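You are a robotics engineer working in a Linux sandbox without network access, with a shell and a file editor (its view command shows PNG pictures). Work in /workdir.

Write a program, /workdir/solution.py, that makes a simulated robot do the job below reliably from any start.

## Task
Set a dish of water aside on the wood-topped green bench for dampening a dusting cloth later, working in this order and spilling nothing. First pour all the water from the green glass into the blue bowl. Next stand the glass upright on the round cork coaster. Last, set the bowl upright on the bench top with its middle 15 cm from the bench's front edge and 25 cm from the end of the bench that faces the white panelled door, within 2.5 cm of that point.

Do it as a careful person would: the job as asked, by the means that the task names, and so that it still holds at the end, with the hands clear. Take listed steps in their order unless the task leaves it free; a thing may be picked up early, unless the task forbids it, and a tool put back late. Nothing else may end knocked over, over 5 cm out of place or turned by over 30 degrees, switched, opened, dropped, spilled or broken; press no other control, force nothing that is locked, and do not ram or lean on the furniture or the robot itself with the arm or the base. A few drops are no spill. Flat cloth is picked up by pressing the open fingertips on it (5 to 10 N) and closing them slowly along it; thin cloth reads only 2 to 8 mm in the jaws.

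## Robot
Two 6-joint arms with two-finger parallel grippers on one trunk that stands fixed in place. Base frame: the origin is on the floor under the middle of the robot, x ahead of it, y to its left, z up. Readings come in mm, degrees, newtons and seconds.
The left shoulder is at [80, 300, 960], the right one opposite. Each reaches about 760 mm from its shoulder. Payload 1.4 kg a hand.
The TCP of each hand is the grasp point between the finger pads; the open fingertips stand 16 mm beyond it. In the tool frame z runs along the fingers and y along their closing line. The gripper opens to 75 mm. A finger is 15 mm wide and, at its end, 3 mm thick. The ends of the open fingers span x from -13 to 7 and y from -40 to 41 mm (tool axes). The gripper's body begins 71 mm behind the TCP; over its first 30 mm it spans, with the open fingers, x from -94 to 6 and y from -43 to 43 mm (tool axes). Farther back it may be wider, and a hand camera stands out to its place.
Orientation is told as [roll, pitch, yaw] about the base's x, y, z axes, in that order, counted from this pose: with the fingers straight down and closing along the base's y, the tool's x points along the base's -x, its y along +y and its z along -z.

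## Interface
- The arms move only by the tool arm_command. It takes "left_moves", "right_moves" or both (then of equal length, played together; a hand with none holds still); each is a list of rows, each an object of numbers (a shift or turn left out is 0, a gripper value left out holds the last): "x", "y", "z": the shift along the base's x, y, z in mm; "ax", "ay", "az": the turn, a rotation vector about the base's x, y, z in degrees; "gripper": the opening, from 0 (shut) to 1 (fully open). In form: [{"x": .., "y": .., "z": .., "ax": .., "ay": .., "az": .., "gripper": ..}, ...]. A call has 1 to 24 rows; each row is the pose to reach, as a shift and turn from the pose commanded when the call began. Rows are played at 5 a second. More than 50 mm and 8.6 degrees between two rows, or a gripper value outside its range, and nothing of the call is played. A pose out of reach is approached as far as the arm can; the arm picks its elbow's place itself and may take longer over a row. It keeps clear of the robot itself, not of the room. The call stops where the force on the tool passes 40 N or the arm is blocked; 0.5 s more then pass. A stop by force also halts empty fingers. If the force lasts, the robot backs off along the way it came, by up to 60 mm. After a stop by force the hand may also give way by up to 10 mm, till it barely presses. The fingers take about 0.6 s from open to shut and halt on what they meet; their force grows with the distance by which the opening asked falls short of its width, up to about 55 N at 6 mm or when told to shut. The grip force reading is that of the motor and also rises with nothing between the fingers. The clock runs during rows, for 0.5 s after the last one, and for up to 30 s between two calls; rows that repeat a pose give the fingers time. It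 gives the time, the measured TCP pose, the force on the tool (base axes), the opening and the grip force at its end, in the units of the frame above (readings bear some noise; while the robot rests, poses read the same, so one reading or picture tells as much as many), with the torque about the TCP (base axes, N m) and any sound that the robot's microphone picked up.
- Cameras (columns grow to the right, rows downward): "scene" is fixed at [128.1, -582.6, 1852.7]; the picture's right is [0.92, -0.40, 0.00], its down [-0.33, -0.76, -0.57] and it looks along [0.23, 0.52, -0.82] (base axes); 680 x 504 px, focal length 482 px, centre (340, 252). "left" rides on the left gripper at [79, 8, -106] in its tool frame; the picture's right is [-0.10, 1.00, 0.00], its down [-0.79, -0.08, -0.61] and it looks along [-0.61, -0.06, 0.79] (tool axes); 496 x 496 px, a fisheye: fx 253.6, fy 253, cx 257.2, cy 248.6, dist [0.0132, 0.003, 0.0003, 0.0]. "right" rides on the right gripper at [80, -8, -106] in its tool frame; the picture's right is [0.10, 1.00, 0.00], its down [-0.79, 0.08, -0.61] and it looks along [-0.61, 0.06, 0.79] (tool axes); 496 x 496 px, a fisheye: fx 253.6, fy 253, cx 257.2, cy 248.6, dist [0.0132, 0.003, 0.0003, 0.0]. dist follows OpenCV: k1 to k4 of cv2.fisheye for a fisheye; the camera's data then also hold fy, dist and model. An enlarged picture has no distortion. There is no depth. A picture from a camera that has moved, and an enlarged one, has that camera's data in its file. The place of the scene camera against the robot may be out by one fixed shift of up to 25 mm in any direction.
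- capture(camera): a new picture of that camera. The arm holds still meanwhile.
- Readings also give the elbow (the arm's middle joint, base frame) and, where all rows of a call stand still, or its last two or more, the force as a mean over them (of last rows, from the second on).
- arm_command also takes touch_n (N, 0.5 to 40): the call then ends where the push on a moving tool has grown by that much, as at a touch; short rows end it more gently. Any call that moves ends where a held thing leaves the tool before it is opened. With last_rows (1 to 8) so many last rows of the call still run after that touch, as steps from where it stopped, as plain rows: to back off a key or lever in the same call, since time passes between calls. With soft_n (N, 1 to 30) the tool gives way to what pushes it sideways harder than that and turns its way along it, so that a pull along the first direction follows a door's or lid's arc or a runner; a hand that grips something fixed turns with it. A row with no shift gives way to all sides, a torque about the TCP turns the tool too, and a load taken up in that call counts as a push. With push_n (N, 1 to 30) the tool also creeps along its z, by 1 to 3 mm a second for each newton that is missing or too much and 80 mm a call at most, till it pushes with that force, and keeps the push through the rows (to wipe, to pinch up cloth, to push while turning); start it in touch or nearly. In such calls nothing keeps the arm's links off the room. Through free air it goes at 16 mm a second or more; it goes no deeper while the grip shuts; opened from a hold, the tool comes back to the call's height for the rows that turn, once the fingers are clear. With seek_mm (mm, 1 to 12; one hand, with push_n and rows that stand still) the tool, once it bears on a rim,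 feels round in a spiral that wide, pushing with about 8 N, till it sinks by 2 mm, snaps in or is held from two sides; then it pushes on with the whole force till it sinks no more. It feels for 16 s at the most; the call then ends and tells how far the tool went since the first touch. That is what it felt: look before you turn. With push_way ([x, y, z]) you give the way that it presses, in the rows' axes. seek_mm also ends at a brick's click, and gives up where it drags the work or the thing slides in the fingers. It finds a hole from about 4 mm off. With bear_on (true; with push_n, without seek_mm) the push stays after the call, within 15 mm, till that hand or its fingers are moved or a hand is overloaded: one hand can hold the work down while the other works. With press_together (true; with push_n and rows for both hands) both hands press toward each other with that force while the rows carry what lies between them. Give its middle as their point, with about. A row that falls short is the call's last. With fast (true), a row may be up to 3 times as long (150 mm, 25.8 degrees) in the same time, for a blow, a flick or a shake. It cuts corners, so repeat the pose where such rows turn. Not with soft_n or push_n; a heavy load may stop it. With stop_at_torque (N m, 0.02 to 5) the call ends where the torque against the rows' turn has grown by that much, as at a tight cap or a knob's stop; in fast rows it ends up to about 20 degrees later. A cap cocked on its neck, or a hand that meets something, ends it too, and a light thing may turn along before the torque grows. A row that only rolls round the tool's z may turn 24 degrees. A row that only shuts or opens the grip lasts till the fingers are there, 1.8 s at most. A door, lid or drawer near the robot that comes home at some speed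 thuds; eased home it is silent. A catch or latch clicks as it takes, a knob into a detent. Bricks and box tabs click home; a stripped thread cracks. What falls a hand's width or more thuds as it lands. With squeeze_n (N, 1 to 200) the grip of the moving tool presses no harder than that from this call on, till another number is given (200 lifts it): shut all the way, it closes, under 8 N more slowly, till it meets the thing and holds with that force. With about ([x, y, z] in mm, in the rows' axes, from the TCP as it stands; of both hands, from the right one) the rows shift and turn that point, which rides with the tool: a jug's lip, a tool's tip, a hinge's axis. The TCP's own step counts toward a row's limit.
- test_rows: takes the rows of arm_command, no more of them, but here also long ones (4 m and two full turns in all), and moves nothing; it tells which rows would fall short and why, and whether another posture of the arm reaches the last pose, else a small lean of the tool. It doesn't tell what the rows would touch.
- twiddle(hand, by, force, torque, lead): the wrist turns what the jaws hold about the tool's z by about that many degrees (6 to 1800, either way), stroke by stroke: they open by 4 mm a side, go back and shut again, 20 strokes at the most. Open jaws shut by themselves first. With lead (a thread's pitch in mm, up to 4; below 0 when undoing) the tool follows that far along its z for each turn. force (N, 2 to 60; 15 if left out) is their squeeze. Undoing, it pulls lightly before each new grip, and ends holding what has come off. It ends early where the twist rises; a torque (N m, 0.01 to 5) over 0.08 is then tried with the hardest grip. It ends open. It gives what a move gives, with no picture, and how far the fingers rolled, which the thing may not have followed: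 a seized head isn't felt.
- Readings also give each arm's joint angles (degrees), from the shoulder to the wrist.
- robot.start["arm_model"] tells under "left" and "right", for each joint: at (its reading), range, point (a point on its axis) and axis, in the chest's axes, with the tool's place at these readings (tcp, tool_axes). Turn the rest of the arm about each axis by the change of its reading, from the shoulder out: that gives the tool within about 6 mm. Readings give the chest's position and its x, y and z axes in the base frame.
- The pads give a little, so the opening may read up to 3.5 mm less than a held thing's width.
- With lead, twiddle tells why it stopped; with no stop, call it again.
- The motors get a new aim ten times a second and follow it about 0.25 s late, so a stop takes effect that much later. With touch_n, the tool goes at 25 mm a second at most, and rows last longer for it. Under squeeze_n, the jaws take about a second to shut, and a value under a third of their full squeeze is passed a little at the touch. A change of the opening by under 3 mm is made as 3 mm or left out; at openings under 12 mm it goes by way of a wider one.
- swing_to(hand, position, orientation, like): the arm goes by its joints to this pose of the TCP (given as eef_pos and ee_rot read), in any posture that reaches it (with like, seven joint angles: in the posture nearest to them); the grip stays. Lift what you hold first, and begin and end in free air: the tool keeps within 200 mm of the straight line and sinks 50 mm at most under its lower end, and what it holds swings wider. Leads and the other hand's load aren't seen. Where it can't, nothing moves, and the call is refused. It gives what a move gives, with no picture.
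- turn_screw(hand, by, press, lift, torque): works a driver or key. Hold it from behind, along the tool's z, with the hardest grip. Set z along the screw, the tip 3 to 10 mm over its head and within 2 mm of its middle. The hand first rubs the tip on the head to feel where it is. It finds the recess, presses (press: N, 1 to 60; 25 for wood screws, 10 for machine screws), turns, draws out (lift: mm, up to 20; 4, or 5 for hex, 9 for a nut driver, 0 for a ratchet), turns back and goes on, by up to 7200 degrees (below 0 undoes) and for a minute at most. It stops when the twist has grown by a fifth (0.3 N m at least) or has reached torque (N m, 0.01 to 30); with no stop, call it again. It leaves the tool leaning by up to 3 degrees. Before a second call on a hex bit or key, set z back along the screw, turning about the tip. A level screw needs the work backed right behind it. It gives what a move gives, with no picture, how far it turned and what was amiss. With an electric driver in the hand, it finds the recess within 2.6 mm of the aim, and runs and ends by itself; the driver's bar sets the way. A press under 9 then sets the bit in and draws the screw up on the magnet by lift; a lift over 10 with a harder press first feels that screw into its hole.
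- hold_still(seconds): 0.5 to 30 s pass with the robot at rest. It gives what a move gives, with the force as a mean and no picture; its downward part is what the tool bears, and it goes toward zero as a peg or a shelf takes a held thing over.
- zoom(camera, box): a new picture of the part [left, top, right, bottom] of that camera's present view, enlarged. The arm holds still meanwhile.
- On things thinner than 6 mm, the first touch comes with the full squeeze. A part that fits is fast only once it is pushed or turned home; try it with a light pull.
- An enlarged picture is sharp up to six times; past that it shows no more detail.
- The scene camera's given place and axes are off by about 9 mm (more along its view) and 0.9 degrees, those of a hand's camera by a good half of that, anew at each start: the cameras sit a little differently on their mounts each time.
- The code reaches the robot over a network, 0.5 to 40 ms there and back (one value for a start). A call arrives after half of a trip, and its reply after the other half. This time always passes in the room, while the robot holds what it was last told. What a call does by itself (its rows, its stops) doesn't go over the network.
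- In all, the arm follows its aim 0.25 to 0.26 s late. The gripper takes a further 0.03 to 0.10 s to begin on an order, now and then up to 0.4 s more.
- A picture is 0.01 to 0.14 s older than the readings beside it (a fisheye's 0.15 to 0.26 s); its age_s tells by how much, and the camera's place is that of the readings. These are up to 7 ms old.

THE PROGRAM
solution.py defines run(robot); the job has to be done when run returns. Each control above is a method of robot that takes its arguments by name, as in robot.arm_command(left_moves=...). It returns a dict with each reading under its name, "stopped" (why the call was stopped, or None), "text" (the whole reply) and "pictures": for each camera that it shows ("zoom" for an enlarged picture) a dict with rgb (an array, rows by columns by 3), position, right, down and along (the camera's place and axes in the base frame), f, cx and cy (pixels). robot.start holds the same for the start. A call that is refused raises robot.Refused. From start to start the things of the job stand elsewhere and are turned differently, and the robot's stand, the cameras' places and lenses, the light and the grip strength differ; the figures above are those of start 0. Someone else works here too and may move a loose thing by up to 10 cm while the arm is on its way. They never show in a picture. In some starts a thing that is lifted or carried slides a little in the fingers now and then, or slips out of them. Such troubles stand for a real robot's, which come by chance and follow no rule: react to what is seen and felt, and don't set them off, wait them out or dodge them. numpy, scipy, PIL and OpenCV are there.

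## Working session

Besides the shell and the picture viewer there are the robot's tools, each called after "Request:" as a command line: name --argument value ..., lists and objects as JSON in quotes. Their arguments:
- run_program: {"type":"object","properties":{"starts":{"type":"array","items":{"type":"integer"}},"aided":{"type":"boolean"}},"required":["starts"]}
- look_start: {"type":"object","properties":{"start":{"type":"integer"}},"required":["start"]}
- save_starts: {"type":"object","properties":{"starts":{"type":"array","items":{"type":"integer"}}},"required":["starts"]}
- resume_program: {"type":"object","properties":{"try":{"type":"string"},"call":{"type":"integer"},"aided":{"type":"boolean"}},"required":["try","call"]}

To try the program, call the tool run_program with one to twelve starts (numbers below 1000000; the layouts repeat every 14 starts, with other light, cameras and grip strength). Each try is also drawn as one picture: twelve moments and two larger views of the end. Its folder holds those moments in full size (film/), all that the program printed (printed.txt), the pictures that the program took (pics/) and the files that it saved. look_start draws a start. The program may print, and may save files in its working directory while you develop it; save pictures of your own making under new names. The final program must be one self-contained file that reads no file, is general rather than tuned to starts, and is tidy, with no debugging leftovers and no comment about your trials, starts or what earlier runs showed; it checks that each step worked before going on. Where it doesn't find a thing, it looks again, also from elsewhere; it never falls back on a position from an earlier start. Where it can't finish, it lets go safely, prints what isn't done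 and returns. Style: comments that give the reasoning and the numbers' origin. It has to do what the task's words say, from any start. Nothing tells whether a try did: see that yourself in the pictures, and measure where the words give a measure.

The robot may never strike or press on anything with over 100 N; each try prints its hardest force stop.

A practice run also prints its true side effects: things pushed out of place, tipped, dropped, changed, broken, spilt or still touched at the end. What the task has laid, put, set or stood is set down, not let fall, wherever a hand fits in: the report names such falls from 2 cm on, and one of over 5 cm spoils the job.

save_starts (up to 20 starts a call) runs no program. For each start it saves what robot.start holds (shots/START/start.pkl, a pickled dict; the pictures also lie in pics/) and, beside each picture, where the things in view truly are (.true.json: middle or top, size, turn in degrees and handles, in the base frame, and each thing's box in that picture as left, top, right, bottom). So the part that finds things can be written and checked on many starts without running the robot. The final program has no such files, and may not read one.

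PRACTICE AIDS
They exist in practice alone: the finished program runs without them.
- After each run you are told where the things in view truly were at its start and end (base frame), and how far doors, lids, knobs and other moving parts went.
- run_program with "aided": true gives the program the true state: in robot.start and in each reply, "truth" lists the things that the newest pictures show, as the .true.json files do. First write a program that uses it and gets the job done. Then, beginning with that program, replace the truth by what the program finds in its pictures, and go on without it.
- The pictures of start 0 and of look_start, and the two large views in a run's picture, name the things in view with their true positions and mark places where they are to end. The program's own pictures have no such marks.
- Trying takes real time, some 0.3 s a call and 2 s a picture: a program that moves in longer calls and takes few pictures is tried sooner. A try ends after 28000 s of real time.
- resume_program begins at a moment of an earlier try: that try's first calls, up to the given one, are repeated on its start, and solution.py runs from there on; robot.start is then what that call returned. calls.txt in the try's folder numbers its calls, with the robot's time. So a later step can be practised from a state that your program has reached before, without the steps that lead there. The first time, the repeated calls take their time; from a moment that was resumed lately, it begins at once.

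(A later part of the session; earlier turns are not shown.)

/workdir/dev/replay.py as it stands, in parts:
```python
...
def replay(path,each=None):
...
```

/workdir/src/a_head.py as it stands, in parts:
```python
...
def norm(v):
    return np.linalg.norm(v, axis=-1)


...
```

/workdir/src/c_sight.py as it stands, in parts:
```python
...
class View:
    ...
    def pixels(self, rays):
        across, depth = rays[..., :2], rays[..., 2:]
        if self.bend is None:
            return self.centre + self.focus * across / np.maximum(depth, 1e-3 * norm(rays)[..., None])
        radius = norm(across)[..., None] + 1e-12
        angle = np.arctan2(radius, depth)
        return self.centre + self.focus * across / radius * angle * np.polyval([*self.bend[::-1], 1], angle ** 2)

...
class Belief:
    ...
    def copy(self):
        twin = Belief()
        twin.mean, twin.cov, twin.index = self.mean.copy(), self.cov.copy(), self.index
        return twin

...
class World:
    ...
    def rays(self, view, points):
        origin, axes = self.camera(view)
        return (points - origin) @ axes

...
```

```bash
cd /workdir; cat src/c_sight.py
```

```text
# ---------------------------------------------------------------- what things look like

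# The bench frame has its origin on the top at the front corner by the door, x to the wall and y
# along the front edge. The robot faces the bench, with the door to its right. Sizes of the
# furniture and of the things are measured from their outlines in pictures.
BENCH_HEIGHT, BENCH_DEPTH, BENCH_SLAB = 900.0, 576.5, 30.0
WORK_LENGTH = 1150.0  # of the bench from the door end that is within the arms' reach

# Straight stretches of an open finger's outline as its hand's camera sees it, tool frame.
FINGER_EDGES = np.array([[(-33.4, 37.5, -21.7), (-12.0, 37.5, 9.8)],
                         [(6.5, 39.9, 12.9), (6.5, 43.5, -7.6)],
                         [(6.5, 46.0, -16.3), (6.5, 56.6, -41.7)]])

# A tint is a set of weights on log red, green and blue that gives more inside an outline than
# outside it, and the pixels by which the blurred edge then reads too far in.
WOOD_TINT, FINGER_TINT = ((1.0, -1.0, 0.0), 0.4), ((-0.1, -0.1, -0.1), 0.0)


class Thing:
    """A round thing, given as rings of (radius, height)."""

    def __init__(self, name, rings, tint):
        self.name, self.rings, self.tint = name, np.array(rings, float), tint
        self.radius, self.height = self.rings.max(0)
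        self.flat = self.height < 10
        self.holder = None  # the arm in whose tool frame its pose is kept, else the base frame
        self.rest = np.eye(3)  # its axes in that frame, but for a small estimated tilt
        self.known = False
        self.seen = self.missed = False  # in the last look: found; place in plain view but empty

    def surface(self, count):
        return np.concatenate([radius * circle(count) + height * UP for radius, height in self.rings])

    def rim_points(self, feet, axes, eye):
        """For many poses at once, 24 points round the outline and the way out of it at each."""
        middle, axes = feet + axes * self.height / 2, axes[:, None]
        ray = unit(middle - eye)[:, None]
        side = unit(np.cross(ray, axes) + 1e-9)
        turns = circle(12) @ about(2, 15).T
        out = turns[:, :1] * side + turns[:, 1:2] * np.cross(side, ray)
        along = np.sum(out * axes, -1, keepdims=True)
        radial = out - along * axes
        rings = self.rings[np.argmax(along * self.rings[:, 1] + norm(radial)[..., None] * self.rings[:, 0], -1)]
        points = feet[:, None] + rings[..., 1:] * axes + rings[..., :1] * unit(radial)
        if self.flat:
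            out = radial
        points, out = (np.concatenate([a, (a + np.roll(a, 1, 1)) / 2], 1) for a in (points, unit(out)))
        if self.flat:
            return middle[:, None] + self.radius * unit(out) + axes * self.height / 2, unit(out)
        return points, unit(out)

    def outline(self, eye, count=48):
        """Points evenly spread along the outline seen from eye, and its direction there; own frame."""
        points = self.surface(72)
        ahead = unit(points.mean(0) - eye)
        side = unit(np.cross(ahead, UP) + 1e-9)
        depth = np.maximum((points - eye) @ ahead, 1.0)
        flat = (points - eye) @ np.transpose([side, np.cross(ahead, side)]) / depth[:, None]
        hull = cv2.convexHull((1000 * flat).astype(np.float32), returnPoints=False)[:, 0]
        following = np.roll(hull, -1)
        done = np.r_[0, np.cumsum(norm(flat[following] - flat[hull]))]
        part, k = np.modf(np.interp((np.arange(count) + 0.5) / count * done[-1], done, np.arange(len(done))))
        start, end = points[hull[k.astype(int)]], points[following[k.astype(int)]]
        return start + part[:, None] * (end - start), end - start


def colour_maps(logs, wood):
    """How much each pixel looks like each thing, 0 to 1.

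    Hues are log ratios counted from those of the bench's wood, which takes out the camera's
    colour cast. As (green/red, blue/green) they are about: glass (0.5, 0), bowl (0.55, 0.75),
    the can's print (1, 0.4), its lid and all that is grey (0.25, 0.35), cupboard (0.37, 0.3).
    Cork is barely yellower than the wood, but brighter, and is told by the step at its rim.
    """
    green, blue = logs[..., 1] - logs[..., 0] - wood[0], logs[..., 2] - logs[..., 1] - wood[1]
    teal = ramp(green, 0.45, 0.7) * ramp(blue, 0.15, 0.25) * ramp(blue, 0.6, 0.5)
    grey = ramp(blue, 0.15, 0.25) * ramp(blue, 0.6, 0.5)
    return {"bench": ramp(green, 0.16, 0.06),
            "glass": ramp(green - blue, 0.1, 0.25) * ramp(blue, 0.32, 0.2),
            "bowl": ramp(blue, 0.42, 0.58) * ramp(green, 0.1, 0.3),
            "can": 0.5 * grey + teal,
            "coaster": (logs[..., 1] + 2 * np.clip(green, -0.1, 0.08)) / 0.15}


class View:
    """One picture, with its lens."""

    def __init__(self, camera, picture, wood=None):
        self.camera = camera
        self.origin = np.array(picture["position"], float)
        self.axes = Rotation.from_matrix(np.transpose([picture[k] for k in ("right", "down", "along")])).as_matrix()
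        self.focus = np.array([picture["f"], picture.get("fy", picture["f"])])
        self.centre = np.array([picture["cx"], picture["cy"]])
        self.bend = picture["dist"] if picture.get("model") == "fisheye" else None
        # The blur takes out the grain, and the 4 keeps the logarithms of dark pixels tame.
        self.colour = cv2.GaussianBlur(picture["rgb"].astype(np.float32), (0, 0), 0.7) + 4
        if self.bend is not None:
            rows, columns = np.indices(self.colour.shape[:2])
            self.colour[np.hypot(columns - self.centre[0], rows - self.centre[1]) > 280] = np.nan  # unlit corners
        logs = np.log(self.colour)
        if wood is None:  # the bench is the reddest wide surface in the room
            hues = np.diff(logs[np.isfinite(logs[..., 0])], axis=-1)
            wood = np.median(hues[hues[:, 0] < np.percentile(hues[:, 0], 4) + 0.06], 0).astype(np.float32)
        self.wood = wood
        self.maps = colour_maps(logs, wood)

    def pixels(self, rays):
        across, depth = rays[..., :2], rays[..., 2:]
        if self.bend is None:
            return self.centre + self.focus * across / np.maximum(depth, 1e-3 * norm(rays)[..., None])
        radius = norm(across)[..., None] + 1e-12
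        angle = np.arctan2(radius, depth)
        return self.centre + self.focus * across / radius * angle * np.polyval([*self.bend[::-1], 1], angle ** 2)

    def sample(self, image, rays):
        """Values of an image along rays given as a table; NaN outside the picture."""
        return cv2.remap(image, self.pixels(rays).astype(np.float32), None, cv2.INTER_LINEAR,
                         borderMode=cv2.BORDER_CONSTANT, borderValue=(np.nan,) * 4)

    def edges(self, rays, normals, spans, tint):
        """Pixels outward along each normal to where the tint steps down; NaN where it doesn't."""
        half = int(2 * spans.max()) + 7
        offsets = np.arange(-half, half + 1) / 2
        angles = offsets[:, None] / self.focus[0]
        colours = self.sample(self.colour, rays[:, None] * np.cos(angles) + normals[:, None] * np.sin(angles))
        values = np.log(colours) @ tint[0]
        steps = np.nan_to_num(values[:, 2:-10] - values[:, 10:-2])
        nearness = np.exp(-(offsets[6:-6] / spans[:, None]) ** 2) * (np.abs(offsets[6:-6]) <= spans[:, None])
        rows, best = np.arange(len(rays)), np.argmax(steps * nearness, 1)
        # Colours mix linearly across a blurred edge, so the share of the inner one places it finely.
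        window = colours[rows[:, None], best[:, None] + np.arange(13)]
        window = window - window[:, -1:]
        share = np.sum(window * window[:, :1], -1) / (np.sum(window[:, :1] ** 2, -1) + 1e-6)
        found = offsets[best + 6] + (np.clip(share, 0, 1).sum(1) - 6.5) / 2 + tint[1]
        return np.where(steps[rows, best] > 0.07, found, np.nan)


# ---------------------------------------------------------------- where things are

class Belief:
    """A joint Gaussian estimate of named groups of numbers."""

    def __init__(self):
        self.mean, self.cov, self.index = np.zeros(0), np.zeros((0, 0)), {}

    def copy(self):
        twin = Belief()
        twin.mean, twin.cov, twin.index = self.mean.copy(), self.cov.copy(), self.index
        return twin

    def reset(self, name, mean, sigma):
        if name not in self.index:
            self.index[name] = np.arange(len(sigma)) + len(self.mean)
            self.mean, self.cov = np.pad(self.mean, (0, len(sigma))), np.pad(self.cov, (0, len(sigma)))
        i = self.index[name]
        self.mean[i] = mean
        self.cov[i] = self.cov[:, i] = 0
        self.blur(name, sigma)

    def blur(self, name, sigma):
        i = self.index[name]
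        self.cov[i, i] += np.square(sigma)

    def given(self, slopes, values, weights):
        """The estimate after measurements values = slopes @ numbers, and how badly they fit it."""
        known = np.linalg.inv(self.cov)
        surprise = values - slopes @ self.mean
        after = self.copy()
        after.cov = np.linalg.inv(known + (slopes.T * weights) @ slopes)
        step = after.cov @ (slopes.T @ (weights * surprise))
        after.mean += step
        return after, step @ known @ step + weights @ (surprise - slopes @ step) ** 2


# Spreads of a thing's foot (x, y, z) and tilt (two angles): as a search places it, and of a change.
STANDING_FOUND, STANDING_MOVED = np.array([6, 6, 0.3, 0.05, 0.05]), np.array([50, 50, 0.3, 0.05, 0.05])
HELD_FOUND, HELD_MOVED = np.array([4, 4, 4, 3, 3]), np.array([20, 20, 20, 12, 12])


class World:
    """Keeps one estimate of the bench, the things, the cameras' mounts and the arms' errors.

    An arm's readings are off by some degrees in each joint and by a shift of the whole arm.
    The bench's edges and the things' outlines, seen from several postures, tell these errors,
    and the fingers' outlines tell how each camera sits on its hand.
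    """

    def __init__(self, link, arms):
        self.link, self.arms = link, {arm.name: arm for arm in arms}
        self.glass = Thing("glass", [(27.7, -1), (33.9, 131)], ((-1.0, 1.4, -0.4), 0.9))
        self.bowl = Thing("bowl", [(29, 0), (42, 12), (54, 22), (57, 32), (65.2, 63)], ((-0.5, 0.0, 0.5), 0.45))
        self.can = Thing("can", [(31.6, 7), (32.7, 105), (26.7, 123)], ((-1.0, 1.0, 0.0), 0.0))
        self.coaster = Thing("coaster", [(48, 5.5)], ((-1.0, 2.0, 0.0), 0.5))
        self.things = [self.glass, self.bowl, self.can, self.coaster]
        self.front_known = self.end_known = False
        self.wood, self.mounts, self.last_q = {}, {}, {}
        self.belief = Belief()
        self.belief.reset("bench", (400, -450, 0), (200, 200, 1))  # front, end, yaw
        self.belief.reset("scene", 0, (15, 15, 15, 0.8, 0.8, 0.8))  # shift, turn
        for arm in arms:
            (tcp, axes), view = arm.pose, View(arm.name, link.robot.start["pictures"][arm.name])
            self.mounts[arm.name] = (view.origin - tcp) @ axes, axes.T @ view.axes
            self.last_q[arm.name] = arm.q
            self.belief.reset(arm.name, 0, (0.7, 0.6, 0.7, 3, 2, 2.5, 12, 6, 5))  # joints, shift
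            self.belief.reset(arm.name + " camera", 0, (5, 5, 5, 0.4, 0.4, 0.4))
        for thing in self.things:
            self.belief.reset(thing.name, 0, STANDING_MOVED)

    # Frames are (origin, axes), worked out for the estimate or for a whole table of its variants.

    def numbers(self, name, state=None):
        return (self.belief.mean if state is None else state)[..., self.belief.index[name]]

    def frame(self, body, state=None):
        """Of the bench, a tool or a thing."""
        numbers = self.numbers(body if isinstance(body, str) else body.name, state)
        if body == "bench":
            return numbers * [1, 1, 0] + BENCH_HEIGHT * UP, about(2, numbers[..., 2])
        if isinstance(body, Arm):
            posture = Posture(body.side, body.q + numbers[..., :6], numbers[..., 6:])
            return posture.tcp, posture.axes
        foot, axes = self.own_pose(body, state)
        if body.holder:
            tcp, tool = self.frame(body.holder, state)
            return tcp + apply(tool, foot), tool @ axes
        return foot, axes

    def own_pose(self, thing, state=None):
        numbers = self.numbers(thing.name, state)
        return numbers[..., :3], thing.rest @ about(0, numbers[..., 3]) @ about(1, numbers[..., 4])

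    def foot(self, thing):
        return self.frame(thing)[0].copy()

    def in_bench(self, points):
        origin, axes = self.frame("bench")
        return (points - origin) @ axes

    def on_bench(self, x, y):
        origin, axes = self.frame("bench")
        return origin + np.multiply.outer(x, axes[:, 0]) + np.multiply.outer(y, axes[:, 1])

    def ground(self, points):
        """The points dropped onto the bench, or onto the coaster where that lies under them."""
        points = np.array(points, float)
        on_coaster = self.coaster.known & (norm((points - self.foot(self.coaster))[..., :2]) < self.coaster.radius)
        points[..., 2] = BENCH_HEIGHT + self.coaster.height * on_coaster
        return points

    def camera(self, view, state=None):
        if view.camera == "scene":
            numbers = self.numbers("scene", state)
            return view.origin + numbers[..., :3], turn(numbers[..., 3:]) @ view.axes
        numbers = self.numbers(view.camera + " camera", state)
        (tcp, tool), (place, axes) = self.frame(self.arms[view.camera], state), self.mounts[view.camera]
        return tcp + apply(tool, place + numbers[..., :3]), tool @ turn(numbers[..., 3:]) @ axes

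    def rays(self, view, points):
        origin, axes = self.camera(view)
        return (points - origin) @ axes

    def attach(self, thing, arm):
        """From now on the thing rides with this arm's tool."""
        (foot, axes), (tcp, tool) = self.frame(thing), self.frame(arm)
        thing.holder, thing.rest = arm, tool.T @ axes
        self.belief.reset(thing.name, np.r_[(foot - tcp) @ tool, 0, 0], HELD_FOUND)

    def detach(self, thing):
        """From now on the thing stands where it is."""
        foot = self.ground(self.foot(thing))
        thing.holder, thing.rest = None, np.eye(3)
        self.belief.reset(thing.name, np.r_[foot, 0, 0], STANDING_FOUND)

    def look(self, *cameras):
        """Take a picture with each camera and bring the estimate up to date."""
        for thing in self.things:
            thing.seen = thing.missed = False
        for arm in self.arms.values():
            # Play and bending change the errors a little from one posture to the next.
            change = min(np.abs(arm.q - self.last_q[arm.name]).max() / 30, 1) ** 0.5
            self.belief.blur(arm.name, change * np.array([0.05, 0.05, 0.05, 0.15, 0.15, 0.15, 0.5, 0.5, 0.5]))
            self.last_q[arm.name] = arm.q
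        for camera in cameras:
            view = View(camera, self.link.call("capture", camera=camera)["pictures"][camera], self.wood.get(camera))
            self.wood[camera] = view.wood
            self.study(view)
        for arm in self.arms.values():
            arm.offset, arm.shift = np.split(self.numbers(arm.name), [6])

    def study(self, view):
        if not self.front_known:
            self.front_known = self.find_bench_edge(view, 0)
            if not self.front_known:
                return
        prior = self.belief.copy()
        self.fit(view, [], prior)
        if not self.end_known and self.find_bench_edge(view, 1):
            self.end_known = True
            prior.mean[prior.index["bench"][1]] = self.numbers("bench")[1]
        # Every thing is first fitted as if it had been moved, so that a move cannot mislead the fit.
        new = [thing for thing in self.things if not thing.known]
        found = [thing for thing in self.things if self.search(view, thing, prior)]

        def loosened(things):
            belief = prior.copy()
            for thing in things:
                belief.blur(thing.name, HELD_MOVED if thing.holder else STANDING_MOVED)
            return belief

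        measured = self.fit(view, found, loosened(found))
        # Then only those count as moved that the picture cannot be explained without: chance
        # lowers the misfit by 15 less than once in a hundred times.
        moved = [thing for thing in found if thing in new]
        while len(moved) < len(found):
            misfit = {thing: loosened(moved + [thing]).given(*measured)[1] for thing in found if thing not in moved}
            suspect = min(misfit, key=misfit.get)
            if loosened(moved).given(*measured)[1] - misfit[suspect] < 15:
                break
            moved.append(suspect)
        self.belief = loosened(moved).given(*measured)[0]
        self.fit(view, found, loosened(moved), rounds=1)

    def find_bench_edge(self, view, which):
        """Scan for the front edge (0) or the end (1): the line with wood on its inner side only."""
        shifts = np.arange(-300, 300, 5.0)[:, None]
        along = np.linspace(30, (WORK_LENGTH, BENCH_DEPTH - 100)[which], 40)
        depths, sides = self.depths(view), []
        for inward in (15, -20):
            place = (shifts + inward, along)
            rays = self.rays(view, self.on_bench(*np.broadcast_arrays(*(place[::-1] if which else place))))
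            sides.append(np.where(view.sample(depths, rays) > norm(rays), view.sample(view.maps["bench"], rays), np.nan))
        score = np.nansum(sides[0] - sides[1], 1) / len(along)
        if score.max() < 0.3:
            return False
        numbers = self.numbers("bench")
        numbers[which] += shifts[score > 0.9 * score.max()].mean()
        self.belief.mean[self.belief.index["bench"]] = numbers
        self.belief.blur("bench", (0, 0, 0))
        return True

    def depths(self, view, but=None):
        """For each pixel, how far away the robot or a thing other than but hides what lies behind."""
        outlines = []
        for arm in self.arms.values():
            middles, radii = Posture(arm.side, arm.q + self.numbers(arm.name)[:6], self.numbers(arm.name)[6:]).balls(arm.width)
            own = arm.name == view.camera
            rays, radii = self.rays(view, middles[:GRIPPER_BALLS if own else None]), radii[:GRIPPER_BALLS if own else None]
            ahead = unit(rays)[:, None]
            side = unit(np.cross(ahead, [0.1, 1, 0]))
            rims = circle(12)[:, :1] * side + circle(12)[:, 1:2] * np.cross(ahead, side)
            outlines += zip(norm(rays) * (not own), rays[:, None] + rims * (radii[:, None, None] + 3 * (not own)))
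        for thing in self.things:
            if thing.known and thing is not but and not thing.flat:
                rays = self.rays(view, placed(*self.frame(thing), thing.surface(16) * [1.08, 1.08, 1.03]))
                outlines.append((norm(rays.mean(0)), rays))
        depths = np.full(view.colour.shape[:2], 1e4, np.float32)
        for depth, rays in sorted(outlines, key=lambda outline: -outline[0]):
            if unit(rays)[:, 2].min() > -0.2:
                cv2.fillConvexPoly(depths, cv2.convexHull(view.pixels(rays).round().astype(np.int32)), depth)
        return depths

    def likeness(self, view, thing, feet, axes, depths):
        """For each pose, the step in the thing's colour across its outline, and the share of it in view."""
        eye = self.camera(view)[0]
        points, out = thing.rim_points(feet, axes, eye)
        distance = norm(feet + axes * thing.height / 2 - eye)[:, None]
        sides = []
        for outward in (-4, 4) if thing.flat else (-11, 8):
            rays = self.rays(view, points + outward * out)
            sides.append(np.where(view.sample(depths, rays) > distance, view.sample(view.maps[thing.name], rays), np.nan))
        steps = np.clip(sides[0] - sides[1], -1, 1)
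        share = np.isfinite(steps).mean(1)
        # A small visible part proves little, however well it fits.
        return np.nansum(steps, 1) / steps.shape[1] / np.maximum(share, 0.6), share

    def search(self, view, thing, prior):
        """Try the thing at all places where it may be by now, and start its fit from the best."""
        foot, rest = self.own_pose(thing)
        eye = self.camera(view)[0]
        if thing.holder:  # between two flat fingers it can slide and swivel in their plane
            if thing.holder.name != view.camera:
                changes = np.zeros((1, 3))
            else:
                changes = grid(np.arange(-40, 41, 5), np.arange(-40, 41, 5), np.arange(-30, 31, 6))
            swivels = about(1, changes[:, 2])
            feet, rests = swivels @ foot + changes[:, [0, 0, 1]] * [1, 0, 1], swivels @ rest
            tcp, tool = self.frame(thing.holder)
            poses = tcp + feet @ tool.T, rests[..., 2] @ tool.T
        else:
            pitch = 4 if thing.flat else 8
            if thing.known:  # someone may move it by 100 mm, and the view may be off by some more
                offsets = grid(*[np.arange(-128, 129, pitch)] * 2)
                feet = foot + np.pad(offsets[norm(offsets) <= 128], ((0, 0), (0, 1)))
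            else:
                feet = self.on_bench(*grid(np.arange(20, BENCH_DEPTH - 20, pitch), np.arange(20, WORK_LENGTH, pitch)).T)
            feet = feet[self.in_bench(feet)[:, 0] > 10]
            if not thing.flat:
                feet = self.ground(feet)
            poses = feet, np.tile(UP, (len(feet), 1))
        if not len(feet):
            return False
        depths = self.depths(view, thing)
        parts = [self.likeness(view, thing, poses[0][k:k + 4000], poses[1][k:k + 4000], depths)
                 for k in range(0, len(feet), 4000)]
        score, share = np.concatenate(parts, 1)
        if thing.flat:  # seen from lower than 15 degrees it is a mere line
            steep = unit(eye - feet)[:, 2] > 0.26
            score, share = score * steep, share * steep
        self.debug = (feet, score, share)
        best = np.argmax(score)
        if score[best] < 0.42:
            thing.missed |= thing.known and share[np.argmin(norm(feet - foot))] > 0.7
            return False
        near = (score > 0.9 * score[best]) & (norm(feet - feet[best]) < 40)
        if thing.holder:
            if len(feet) > 1:
                tilt = (swivels[best] @ rest)[:, 2] @ thing.rest
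                angles = -math.degrees(math.atan2(tilt[1], tilt[2])), math.degrees(math.asin(tilt[0]))
                self.belief.reset(thing.name, np.r_[feet[best], angles], HELD_FOUND)
        else:
            self.belief.reset(thing.name, np.r_[feet[near, :2].mean(0), feet[best, 2], 0, 0], STANDING_FOUND)
            if thing.known:
                prior.mean[prior.index[thing.name][2]] = feet[best, 2]
            else:
                prior.reset(thing.name, self.numbers(thing.name), STANDING_FOUND)
        thing.known = thing.seen = True
        return True

    def outlines(self, view, things):
        """Edges to look for: body, points and directions in its frame, a point inside it, tint."""
        eye = self.camera(view)[0]
        over = self.in_bench(eye)
        # An edge that the camera sees from outside the bench shows the slab's lower rim.
        front, end = -BENCH_SLAB * (over[0] < 0), -BENCH_SLAB * (over[1] < 0)
        first = 20 if self.end_known else 250
        lines = [((0, first, front), (0, WORK_LENGTH, front))]
        if self.end_known:
            lines.append(((20, 0, end), (BENCH_DEPTH - 100, 0, end)))
        if view.camera != "scene":  # from above, a shelf hides the back edge
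            lines.append(((BENCH_DEPTH, first, 0), (BENCH_DEPTH, 900, 0)))
        for start, stop in np.array(lines, float):
            yield "bench", np.linspace(start, stop, 40), stop - start, np.array([BENCH_DEPTH / 2, 500, 0]), WOOD_TINT
        arm = self.arms.get(view.camera)
        if arm and arm.width > JAW_MM - 0.3 and not any(thing.holder for thing in self.things):
            for mirror in ([1, 1, 1], [1, -1, 1]):
                starts, stops = FINGER_EDGES[:, 0] * mirror, FINGER_EDGES[:, 1] * mirror
                yield (arm, np.linspace(starts, stops, 6).reshape(-1, 3), np.tile(stops - starts, (6, 1)),
                       np.array([-8.0, 44, -25]) * mirror, FINGER_TINT)
        for thing in things:
            foot, axes = self.frame(thing)
            yield (thing, *thing.outline((eye - foot) @ axes), thing.rings[:, 1].mean() * UP, thing.tint)

    def fit(self, view, things, prior, rounds=5):
        """Pull the outlines onto the picture's edges, searching only as far as the estimate is unsure."""
        depths = {body: self.depths(view, body) for body in ["bench"] + things}
        self.edges = {}
        for _ in range(rounds):
            mean = self.belief.mean
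            variants = np.vstack([mean, mean + 1e-3 * np.eye(len(mean))])
            eyes, cameras = self.camera(view, variants)
            found = []
            for body, points, directions, inside, tint in self.outlines(view, things):
                origins, axes = self.frame(body, variants)
                origins, axes = apply(cameras.transpose(0, 2, 1), origins - eyes), cameras.transpose(0, 2, 1) @ axes
                rays = placed(origins, axes, points)
                distance, middle, rays = norm(rays[0]), origins[0] + axes[0] @ inside, unit(rays)
                normals = unit(np.cross(directions @ axes[0].T, rays[0]))
                normals *= -np.sign(normals @ middle)[:, None]
                slopes = np.sum((rays[1:] - rays[0]) * normals, -1).T * view.focus[0] / 1e-3
                unsure = np.sqrt(np.sum(slopes @ self.belief.cov * slopes, 1))
                offsets = view.edges(rays[0], normals, np.clip(3 * unsure, 3, 40), tint)
                use = np.isfinite(offsets)
                if not isinstance(body, Arm):
                    use &= view.sample(depths[body], rays[:1])[0] > (distance if body == "bench" else norm(middle))
                # An edge is good to half a pixel and half a millimetre. Neighbours err alike, so
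                # a whole outline counts as eight points.
                scatter = np.maximum(np.hypot(0.5, 0.5 * view.focus[0] / distance), np.minimum(unsure, 12))
                found.append(np.c_[slopes, offsets + slopes @ mean, scatter, np.full(len(use), 8 / len(use))][use])
                self.edges[len(found)] = (body, rays[0][use], normals[use], offsets[use], points[use])
            found = np.vstack(found)
            slopes, (values, scatter, worth) = found[:, :-3], found[:, -3:].T
            for _ in range(4):  # stray edges lose their say
                weights = worth / (scatter ** 2 + (values - slopes @ self.belief.mean) ** 2 / 2)
                weights *= weights * scatter ** 2 / worth
                self.belief = prior.given(slopes, values, weights)[0]
        return slopes, values, weights
```

```bash
cd /workdir; cat dev/replay.py dev/r3.py dev/logger.py dev/e4.py dev/e3.py; cat dev/base.py | head -30
```

```text
import pickle,sys,time
for f in ('a_head','b_arm','c_sight'): exec(open(f'/workdir/src/{f}.py').read())
from tile import tile
np.set_printoptions(precision=1,suppress=True,linewidth=200)
NAMES={'glass':'water glass','bowl':'stoneware bowl','can':'empty can','coaster':'cork coaster'}
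class Fake:
    def __init__(s,log): s.start=log[0][2]; s.reply=None
    def capture(s,camera): return s.reply
def drawing(world,view,pic,k=2):
    im=cv2.resize(pic['rgb'][...,::-1].copy(),None,fx=k,fy=k)
    d=cv2.resize(world.depths(view,None),None,fx=k,fy=k,interpolation=cv2.INTER_NEAREST)
    im[cv2.Canny((d<5e3).astype(np.uint8)*255,50,100)>0]=(255,0,255)
    for body,rays,normals,off,pts in world.edges.values():
        for u,r in zip(view.pixels(rays),off): cv2.circle(im,tuple(((u+.5)*k-.5).round().astype(int)),2,(0,255,0) if abs(r)<1 else (0,0,255),-1)
    return im
def replay(path,each=None):
    log=pickle.load(open(path,'rb')); robot=Fake(log); link=Link(robot); arms=[Arm(link,'left'),Arm(link,'right')]; world=World(link,arms)
    T={}
    for n,kw,r in log:
        for t in r.get('truth') or []: T[t['name']]=t
    study=world.study
    def spy(view): world.view=view; study(view)
    world.study=spy
    robot.reply=robot.start; world.look('scene')
    if each: each(world,T,'scene',robot.start['pictures']['scene'])
    for n,kw,r in log[1:]:
        if 'left_eef_pos' in r: link.readings=r
        if n=='capture':
            robot.reply=r; world.look(kw['camera'])
            if each: each(world,T,kw['camera'],r['pictures'][kw['camera']])
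    return world,T
def report(world,T,cam,pic=None):
    top=T['utility bench top']['top'] if 'utility bench top' in T else [667,430]
    b=world.numbers('bench'); line=f'{cam:5s} bench {b-[top[0]-287,top[1]-860,0]} {int(world.end_known)}'
    for t in world.things:
        e=world.foot(t)[:2]-T[NAMES[t.name]]['centre'][:2]
        line+=f' {t.name}{"+" if t.seen else "!" if t.missed else "-"}'+(str(e) if t.known else '')
    print(line)
if __name__=='__main__':
    for st in sys.argv[1:]:
        ims=[]
        def each(world,T,cam,pic):
            report(world,T,cam); ims.append(drawing(world,world.view,pic))
        t=time.time(); world,T=replay(f'/workdir/runs/006_start{st}/log.pkl',each); print('time',time.time()-t)
        for h in('left','right'): print(h,world.numbers(h),world.numbers(h+' camera'))
        tile([ims[i] for i in (0,2,5,9)],2,'/workdir/tmp/a.png',h=750)
from replay import *
import sys
orig=World.search
rec=[]
def search(self,view,thing,prior):
    self.debug=None; kn=thing.known; r=orig(self,view,thing,prior)
    if self.debug is not None: rec.append((thing.name,view.camera,kn,self.debug))
    return r
World.search=search
for st in sys.argv[1:]:
    k=[0]
    def each(world,T,cam,pic):
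        E={t.name:world.foot(t)[:2]-T[NAMES[t.name]]['centre'][:2] for t in world.things if t.known}
        m=np.median(list(E.values()),0)
        for name,c,kn,(feet,score,share) in rec:
            d=norm(feet[:,:2]-m-T[NAMES[name]]['centre'][:2]); near=d<20; far=d>45; j=np.argmax(score*far); b=np.argmax(score)
            print('S',st,k[0],cam,name,int(kn),'true %.2f share %.2f false %.2f share %.2f at %d best %d err %.1f'%(score[near].max(initial=-1),share[np.argmin(d)],score[j],share[j],d[j],d[b],norm(E[name]-m) if name in E else -1))
        rec.clear(); k[0]+=1
    world,T=replay(f'/workdir/runs/006_start{st}/log.pkl',each)
    top=T['utility bench top']['top']; m=np.mean([world.foot(t)[:2]-T[NAMES[t.name]]['centre'][:2] for t in world.things],0)
    print('G',st,m,'bench',world.numbers('bench')-[top[0]-290+m[0],top[1]-860+m[1],0],[world.foot(t)[:2]-T[NAMES[t.name]]['centre'][:2]-m for t in world.things])
import pickle
class Logged:
    def __init__(s,robot):
        s._r=robot; s.start=robot.start; s.Refused=robot.Refused; s.log=[('start',{},robot.start)]
    def __getattr__(s,name):
        def f(**kw):
            r=getattr(s._r,name)(**kw); s.log.append((name,kw,r)); return r
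        return f
_run=run
def run(robot):
    L=Logged(robot)
    try: _run(L)
    finally: pickle.dump(L.log,open('log.pkl','wb'))
np.set_printoptions(precision=1,suppress=True,linewidth=200)
def cam_q(side,cam,yaw,dip,roll=0):
    R=tool_axes(yaw,dip)@about(2,roll); return joints_for(side,np.array(cam)-R@[79,8*side,-106],R)
VIEWS={1:[((215,290,1215),-22,50,0),((225,400,1215),10,48,0),((250,120,1190),-10,40,0),((270,250,1130),-25,18,0),((330,150,1230),-35,25,50),((330,180,1230),15,25,-40)],
      -1:[((215,-300,1215),8,50,0),((260,-130,1190),-5,42,0),((270,-330,1150),35,25,0),((330,-300,1220),25,35,-30)]}
def run(robot):
    link=Link(robot); arms=[Arm(link,'left'),Arm(link,'right')]
    for a in arms:
        home=np.array([a.q[0],4.9,87.4,87.5,0,a.q[5]])
        a.move([home,cam_q(a.side,*VIEWS[a.side][0])])
    link.call('capture',camera='scene')
    for a in arms:
        for v in VIEWS[a.side]+VIEWS[a.side][:1]:
            q=cam_q(a.side,*v); a.move(q); e=a.pose[0]-Posture(a.side,q).tcp; d=a.q-q
            print(a.name,e,d,end=' -> '); a.settle(q,1.5); print(a.pose[0]-Posture(a.side,q).tcp,a.q-q)
            link.call('capture',camera=a.name)
def path(x,h,poses,grip=None,**kw):
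    p0,Ra=pose_of(x.r,h); k=0; ref=(p0,Ra)
    while k<len(poses):
        ch=poses[k:k+24]; rows=[dict(zip(('x','y','z','ax','ay','az'),map(float,np.r_[p-ref[0],rotvec(R@ref[1].T)]))) for p,R in ch]
        r=x.call('arm_command',**{h+'_moves':rows},**kw); k+=24; ref=ch[-1]
        p1,R1=pose_of(r,h); print('path',r['time_s'],r['stopped'],p1-ref[0],rotvec(R1@ref[1].T),r[h+'_force'],r[h+'_gripper_width'],[l for l in r['text'].split('\n') if 'reach' in l or 'sound' in l])
def grip(x,h,g,**kw):
    r=x.call('arm_command',**{h+'_moves':[{'gripper':g}]*2},**kw); print('grip',r['time_s'],r[h+'_gripper_width'],r[h+'_gripper_force'],r[h+'_force'])
def see(x,cam,name):
    r=x.call('capture',camera=cam); print('  truth',[{k:v for k,v in t.items() if k not in('box','size','name')} for t in r['truth'] if t['name']==name])
def run(robot):
    x=X(robot)
    try:
        G=np.r_[x.truth('water glass')['centre'][:2],900]; B=np.r_[x.truth('stoneware bowl')['centre'][:2],900]; C=np.r_[x.truth('cork coaster')['centre'][:2],906]
        phi,hh=15,84; yaw=-25; R=tool(yaw,phi); d=rot([0,0,yaw])@[1,0,0]
        jgo(x,'left',[330,250,1200],tool(-10,45))
        jgo(x,'left',G+UP*(hh+60)-d*120,R)
        x.go('left',G+UP*hh-d*70,R,step=15); x.go('left',G+UP*hh-d*70,R)
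        x.call('capture',camera='left'); x.call('zoom',camera='left',box=[140,20,380,300])
        x.go('left',G+UP*hh-d*30,R,step=8); x.call('capture',camera='left')
        x.go('left',G+UP*hh,R,step=6); see(x,'left','water glass')
        grip(x,'left',0); see(x,'left','water glass')
        x.go('left',G+UP*(hh+50),R,step=8); see(x,'left','water glass')
        al=-125.; da=rot([0,0,al])@[1,0,0]; Ru=tool(al+75,phi); poses=[]
        for th in np.arange(0,118,3.):
            T=rot(np.cross(UP,da)*th); 
            lip=B+da*np.interp(th,[0,35,90],[-85,-38,-22])+UP*np.interp(th,[0,35,60,90,120],[160,125,105,90,90])
            poses.append((lip-T@(da*33+UP*(130-hh)),T@Ru))
        print([ik('left',*p) for p in poses[::13]])
        x.go('left',*poses[0],step=12,turn=3)
        for a,b in((1,15),(15,22),(22,27),(27,32),(32,40)):
            path(x,'left',poses[a:b]); see(x,'left','water glass'); x.zoom_at(B+UP*70,130)
        x.call('hold_still',seconds=2)
        path(x,'left',poses[::-2]); see(x,'left','water glass'); x.zoom_at(B+UP*40,90)
        p,Rn=pose_of(x.r,'left'); x.go('left',p+UP*60+[30,60,0],Rn,step=15)
        Rc=tool(30,phi); print(ik('left',C+UP*hh,Rc))
        x.go('left',C+UP*(hh+60),Rc,step=20); see(x,'left','water glass')
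        x.go('left',C+UP*(hh+12),Rc,step=12)
        r=x.go('left',C+UP*(hh-15),Rc,step=3,touch_n=6); print(r['text']); see(x,'left','water glass')
        grip(x,'left',1); see(x,'left','water glass')
        p,Rn=pose_of(x.r,'left'); x.go('left',p-Rn[:,2]*60+UP*10,Rn,step=8); see(x,'left','water glass')
        p,Rn=pose_of(x.r,'left'); x.go('left',p+UP*150,Rn)
        jgo(x,'left',[330,400,1250],tool(20,30))
        # bowl, by the rim at its right side
        yaw=35; d=rot([0,0,yaw])@[1,0,0]; out=rot([0,0,yaw-90])@[1,0,0]
        R=rot(d*15)@tool(yaw,65); P=B+out*58+UP*50
        print('bowl',ik('right',P,R))
        jgo(x,'right',[300,-300,1150],tool(20,60),grip=.6)
        jgo(x,'right',P-R[:,2]*70,R); see(x,'right','stoneware bowl')
        x.go('right',P,R,step=8); see(x,'right','stoneware bowl')
        grip(x,'right',0); see(x,'right','stoneware bowl'); x.zoom_at(B+UP*60,120)
        x.go('right',P+UP*35,R,step=5); see(x,'right','stoneware bowl'); x.zoom_at(B+UP*80,120)
        D=np.array([480,-230,900.])-B
        x.go('right',P+UP*35+D,R,step=8); see(x,'right','stoneware bowl')
        r=x.go('right',P-UP*15+D,R,step=3,touch_n=6); see(x,'right','stoneware bowl')
        grip(x,'right',.5)
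        p,Rn=pose_of(x.r,'right'); x.go('right',p-Rn[:,2]*70,Rn,step=8); see(x,'right','stoneware bowl')
    finally:
        x.save()
import math, pickle, time
import cv2
import numpy as np
from scipy.spatial.transform import Rotation as Rot
np.set_printoptions(precision=1,suppress=True,linewidth=200)
R0=np.diag([-1.,1,-1])
UP=np.array([0,0,1.])
def unit(v):
    v=np.asarray(v,float); return v/np.linalg.norm(v)
def rot(v): return Rot.from_rotvec(np.radians(np.asarray(v,float))).as_matrix()
def rotvec(R): return np.degrees(Rot.from_matrix(R).as_rotvec())
def tool(yaw,pitch,roll=0):
    "pitch below the horizontal"
    return rot([0,0,yaw])@rot([0,pitch-90,0])@R0@rot([0,0,roll])
def pose_of(r,h):
    return np.array(r[h+'_eef_pos'],float),Rot.from_euler('xyz',r[h+'_ee_rot'],degrees=True).as_matrix()@R0
def project(c,P):
    P=np.asarray(P,float); d=P-c['position']
    x,y,z=d@c['right'],d@c['down'],d@c['along']
    if c.get('model')=='fisheye':
        r=np.hypot(x,y)+1e-12; th=np.arctan2(r,z); k=c['dist']
        td=th*(1+k[0]*th**2+k[1]*th**4+k[2]*th**6)
        return np.stack([c['cx']+c['f']*td*x/r,c['cy']+c['fy']*td*y/r],-1)
    return np.stack([c['cx']+c['f']*x/z,c['cy']+c['f']*y/z],-1)
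def rays(c,uv):
    uv=np.asarray(uv,float)
    x=(uv[...,0]-c['cx'])/c['f']; y=(uv[...,1]-c['cy'])/c.get('fy',c['f'])
    if c.get('model')=='fisheye':
        td=np.hypot(x,y)+1e-12; th=td.copy(); k=c['dist']
        for _ in range(6): th=td/(1+k[0]*th**2+k[1]*th**4+k[2]*th**6)
```

View /workdir/start0/pics/000_scene.png

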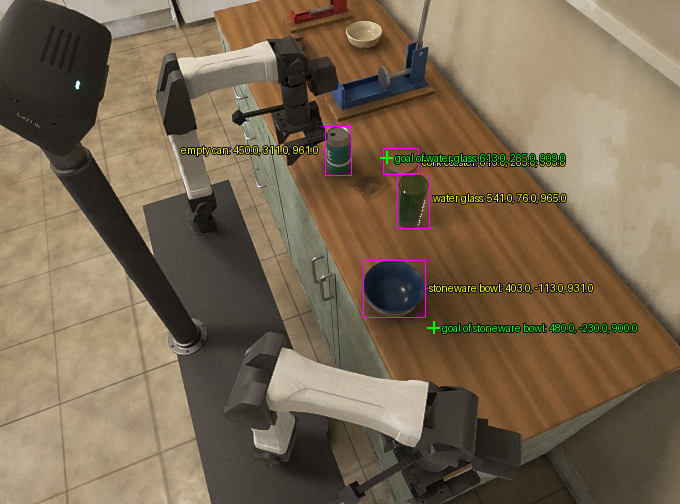

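```bash
cd /workdir; grep ' can ' tmp/o.txt | awk '{print $2,$3,$4,$6,$8,$10,$12,$16,$18,$20}' | head -70; cat dev/tile.py
```

```text
1 0 scene 0 0.61 0.71 0.31 439 14 4.0
1 1 scene 1 0.76 1.00 0.48 58 6 1.0
1 2 left 1 0.77 1.00 0.35 50 0 0.1
1 3 left 1 0.76 1.00 0.30 91 5 1.0
1 4 left 1 0.75 0.88 0.62 62 8 0.6
1 5 left 1 0.17 0.21 0.17 46 28 0.3
1 6 left 1 0.00 0.00 0.00 121 121 0.4
1 7 left 1 0.75 1.00 0.49 62 8 0.2
1 8 left 1 0.77 1.00 0.32 81 7 0.1
1 9 right 1 0.81 0.75 0.66 108 2 0.1
1 10 right 1 0.00 0.00 0.08 120 120 0.1
1 11 right 1 0.68 1.00 0.53 104 8 0.1
1 12 right 1 0.73 1.00 0.57 98 0 0.1
1 13 right 1 0.81 0.75 0.64 100 0 0.1
2 0 scene 0 0.75 0.83 0.76 58 58 73.3
2 1 scene 1 0.49 0.54 0.66 65 65 75.1
2 2 left 1 0.75 1.00 0.54 61 4 0.3
2 3 left 1 0.76 1.00 0.41 59 9 0.7
2 4 left 1 0.28 0.25 0.31 57 57 0.8
2 5 left 1 0.00 0.00 0.00 126 126 0.9
2 6 left 1 0.00 0.00 0.00 126 126 1.0
2 7 left 1 0.45 0.46 0.21 58 7 1.0
2 8 left 1 0.77 1.00 0.56 66 8 1.2
2 9 right 1 0.14 0.21 0.35 96 96 1.0
2 10 right 1 0.00 0.00 0.03 119 119 1.2
2 11 right 1 0.36 0.46 0.43 84 84 1.1
2 12 right 1 0.68 0.75 0.67 74 1 1.1
2 13 right 1 0.15 0.21 0.35 97 97 1.1
3 0 scene 0 0.60 0.71 0.70 60 60 66.2
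3 1 scene 1 0.63 0.71 0.71 58 58 66.2
3 2 left 1 0.35 0.12 0.21 46 15 66.8
3 3 left 1 0.74 1.00 0.49 60 5 2.2
3 4 left 1 0.00 0.00 0.03 125 125 1.8
3 5 left 1 0.00 0.00 0.00 123 123 1.7
3 6 left 1 0.00 0.00 0.00 123 123 1.8
3 7 left 1 0.55 0.46 0.58 63 63 1.5
3 8 left 1 0.28 0.00 0.07 55 17 1.4
3 9 right 1 0.00 0.00 0.26 96 96 0.4
3 10 right 1 0.00 0.00 0.00 125 125 0.8
3 11 right 1 0.05 0.00 0.20 112 112 0.5
3 12 right 1 0.30 0.29 0.15 120 28 0.8
3 13 right 1 0.00 0.00 0.27 104 104 0.6
4 0 scene 0 0.77 1.00 0.42 60 5 0.8
4 1 scene 1 0.75 1.00 0.43 56 8 0.8
4 2 left 1 0.74 1.00 0.51 64 8 0.5
4 3 left 1 0.77 1.00 0.51 63 6 0.4
4 4 left 1 0.73 1.00 0.54 75 11 1.1
4 5 left 1 0.36 0.50 0.62 72 72 1.0
4 6 left 1 0.00 0.00 0.00 123 123 1.2
4 7 left 1 0.76 1.00 0.56 69 9 1.2
4 8 left 1 0.75 1.00 0.51 72 8 0.9
4 9 right 1 0.72 1.00 0.58 94 14 1.4
4 10 right 1 0.70 0.58 0.57 90 7 0.1
4 11 right 1 0.63 1.00 0.55 125 8 0.1
4 12 right 1 0.75 1.00 0.63 104 11 0.1
4 13 right 1 0.70 1.00 0.57 93 11 0.1
5 0 scene 0 0.52 0.33 0.35 833 7 3.4
5 1 scene 1 0.92 0.67 0.82 47 13 2.8
5 2 left 1 0.59 0.54 0.28 48 15 1.3
5 3 left 1 0.60 0.71 0.12 46 5 1.2
5 4 left 1 0.00 0.00 0.03 121 121 1.2
5 5 left 1 0.00 0.00 0.00 110 110 1.3
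5 6 left 1 0.00 0.00 0.00 125 125 1.4
5 7 left 1 0.17 0.12 0.12 103 16 1.4
5 8 left 1 0.63 0.50 0.28 58 15 1.4
5 9 right 1 0.00 0.00 0.15 113 113 0.9
5 10 right 1 0.00 0.00 0.00 125 125 1.0
5 11 right 1 0.66 1.00 0.52 120 0 0.8
5 12 right 1 0.74 1.00 0.61 95 8 0.7
5 13 right 1 0.00 0.00 0.10 112 112 0.7
import sys,cv2,numpy as np
def tile(ims,cols,out,h=None):
    ims=[cv2.imread(i) if isinstance(i,str) else i for i in ims]
    if h: ims=[cv2.resize(i,(int(i.shape[1]*h/i.shape[0]),h),interpolation=cv2.INTER_AREA if i.shape[0]>h else cv2.INTER_CUBIC) for i in ims]
    H=max(i.shape[0] for i in ims);W=max(i.shape[1] for i in ims)
    rows=(len(ims)+cols-1)//cols
    o=np.zeros((rows*H,cols*W,3),np.uint8)
    for k,i in enumerate(ims): o[k//cols*H:k//cols*H+i.shape[0],k%cols*W:k%cols*W+i.shape[1]]=i
    cv2.imwrite(out,o)
if __name__=='__main__':
    tile(sys.argv[3:],int(sys.argv[2]),sys.argv[1])
```

```bash
cd /workdir/dev; cat > c1.py <<'E'
from replay import *
ims=[]
for st in (1,3,5,8,10,12):
    k=[0]
    def each(world,T,cam,pic):
        if k[0] in (1,2,4,9):
            v=world.view; c=T['empty can']['centre']
            r=world.rays(v,np.array(c,float)); u=v.pixels(r); s=v.focus[0]*90/norm(r)
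            M=np.array([[100/s,0,100-u[0]*100/s],[0,100/s,100-u[1]*100/s]])
            a=cv2.warpAffine(pic['rgb'][...,::-1].copy(),M,(200,200)); b=cv2.warpAffine(np.nan_to_num(v.maps['can'])*170,M,(200,200)).clip(0,255).astype(np.uint8)
            ims.append(np.hstack([a,cv2.cvtColor(b,cv2.COLOR_GRAY2BGR)]))
        k[0]+=1
    replay(f'/workdir/runs/006_start{st}/log.pkl',each)
cv2.imwrite('/workdir/tmp/a.png',np.vstack([np.hstack(ims[i:i+4]) for i in range(0,len(ims),4)]))
E
OMP_NUM_THREADS=1 python3 c1.py
```

```text
(no output)
```

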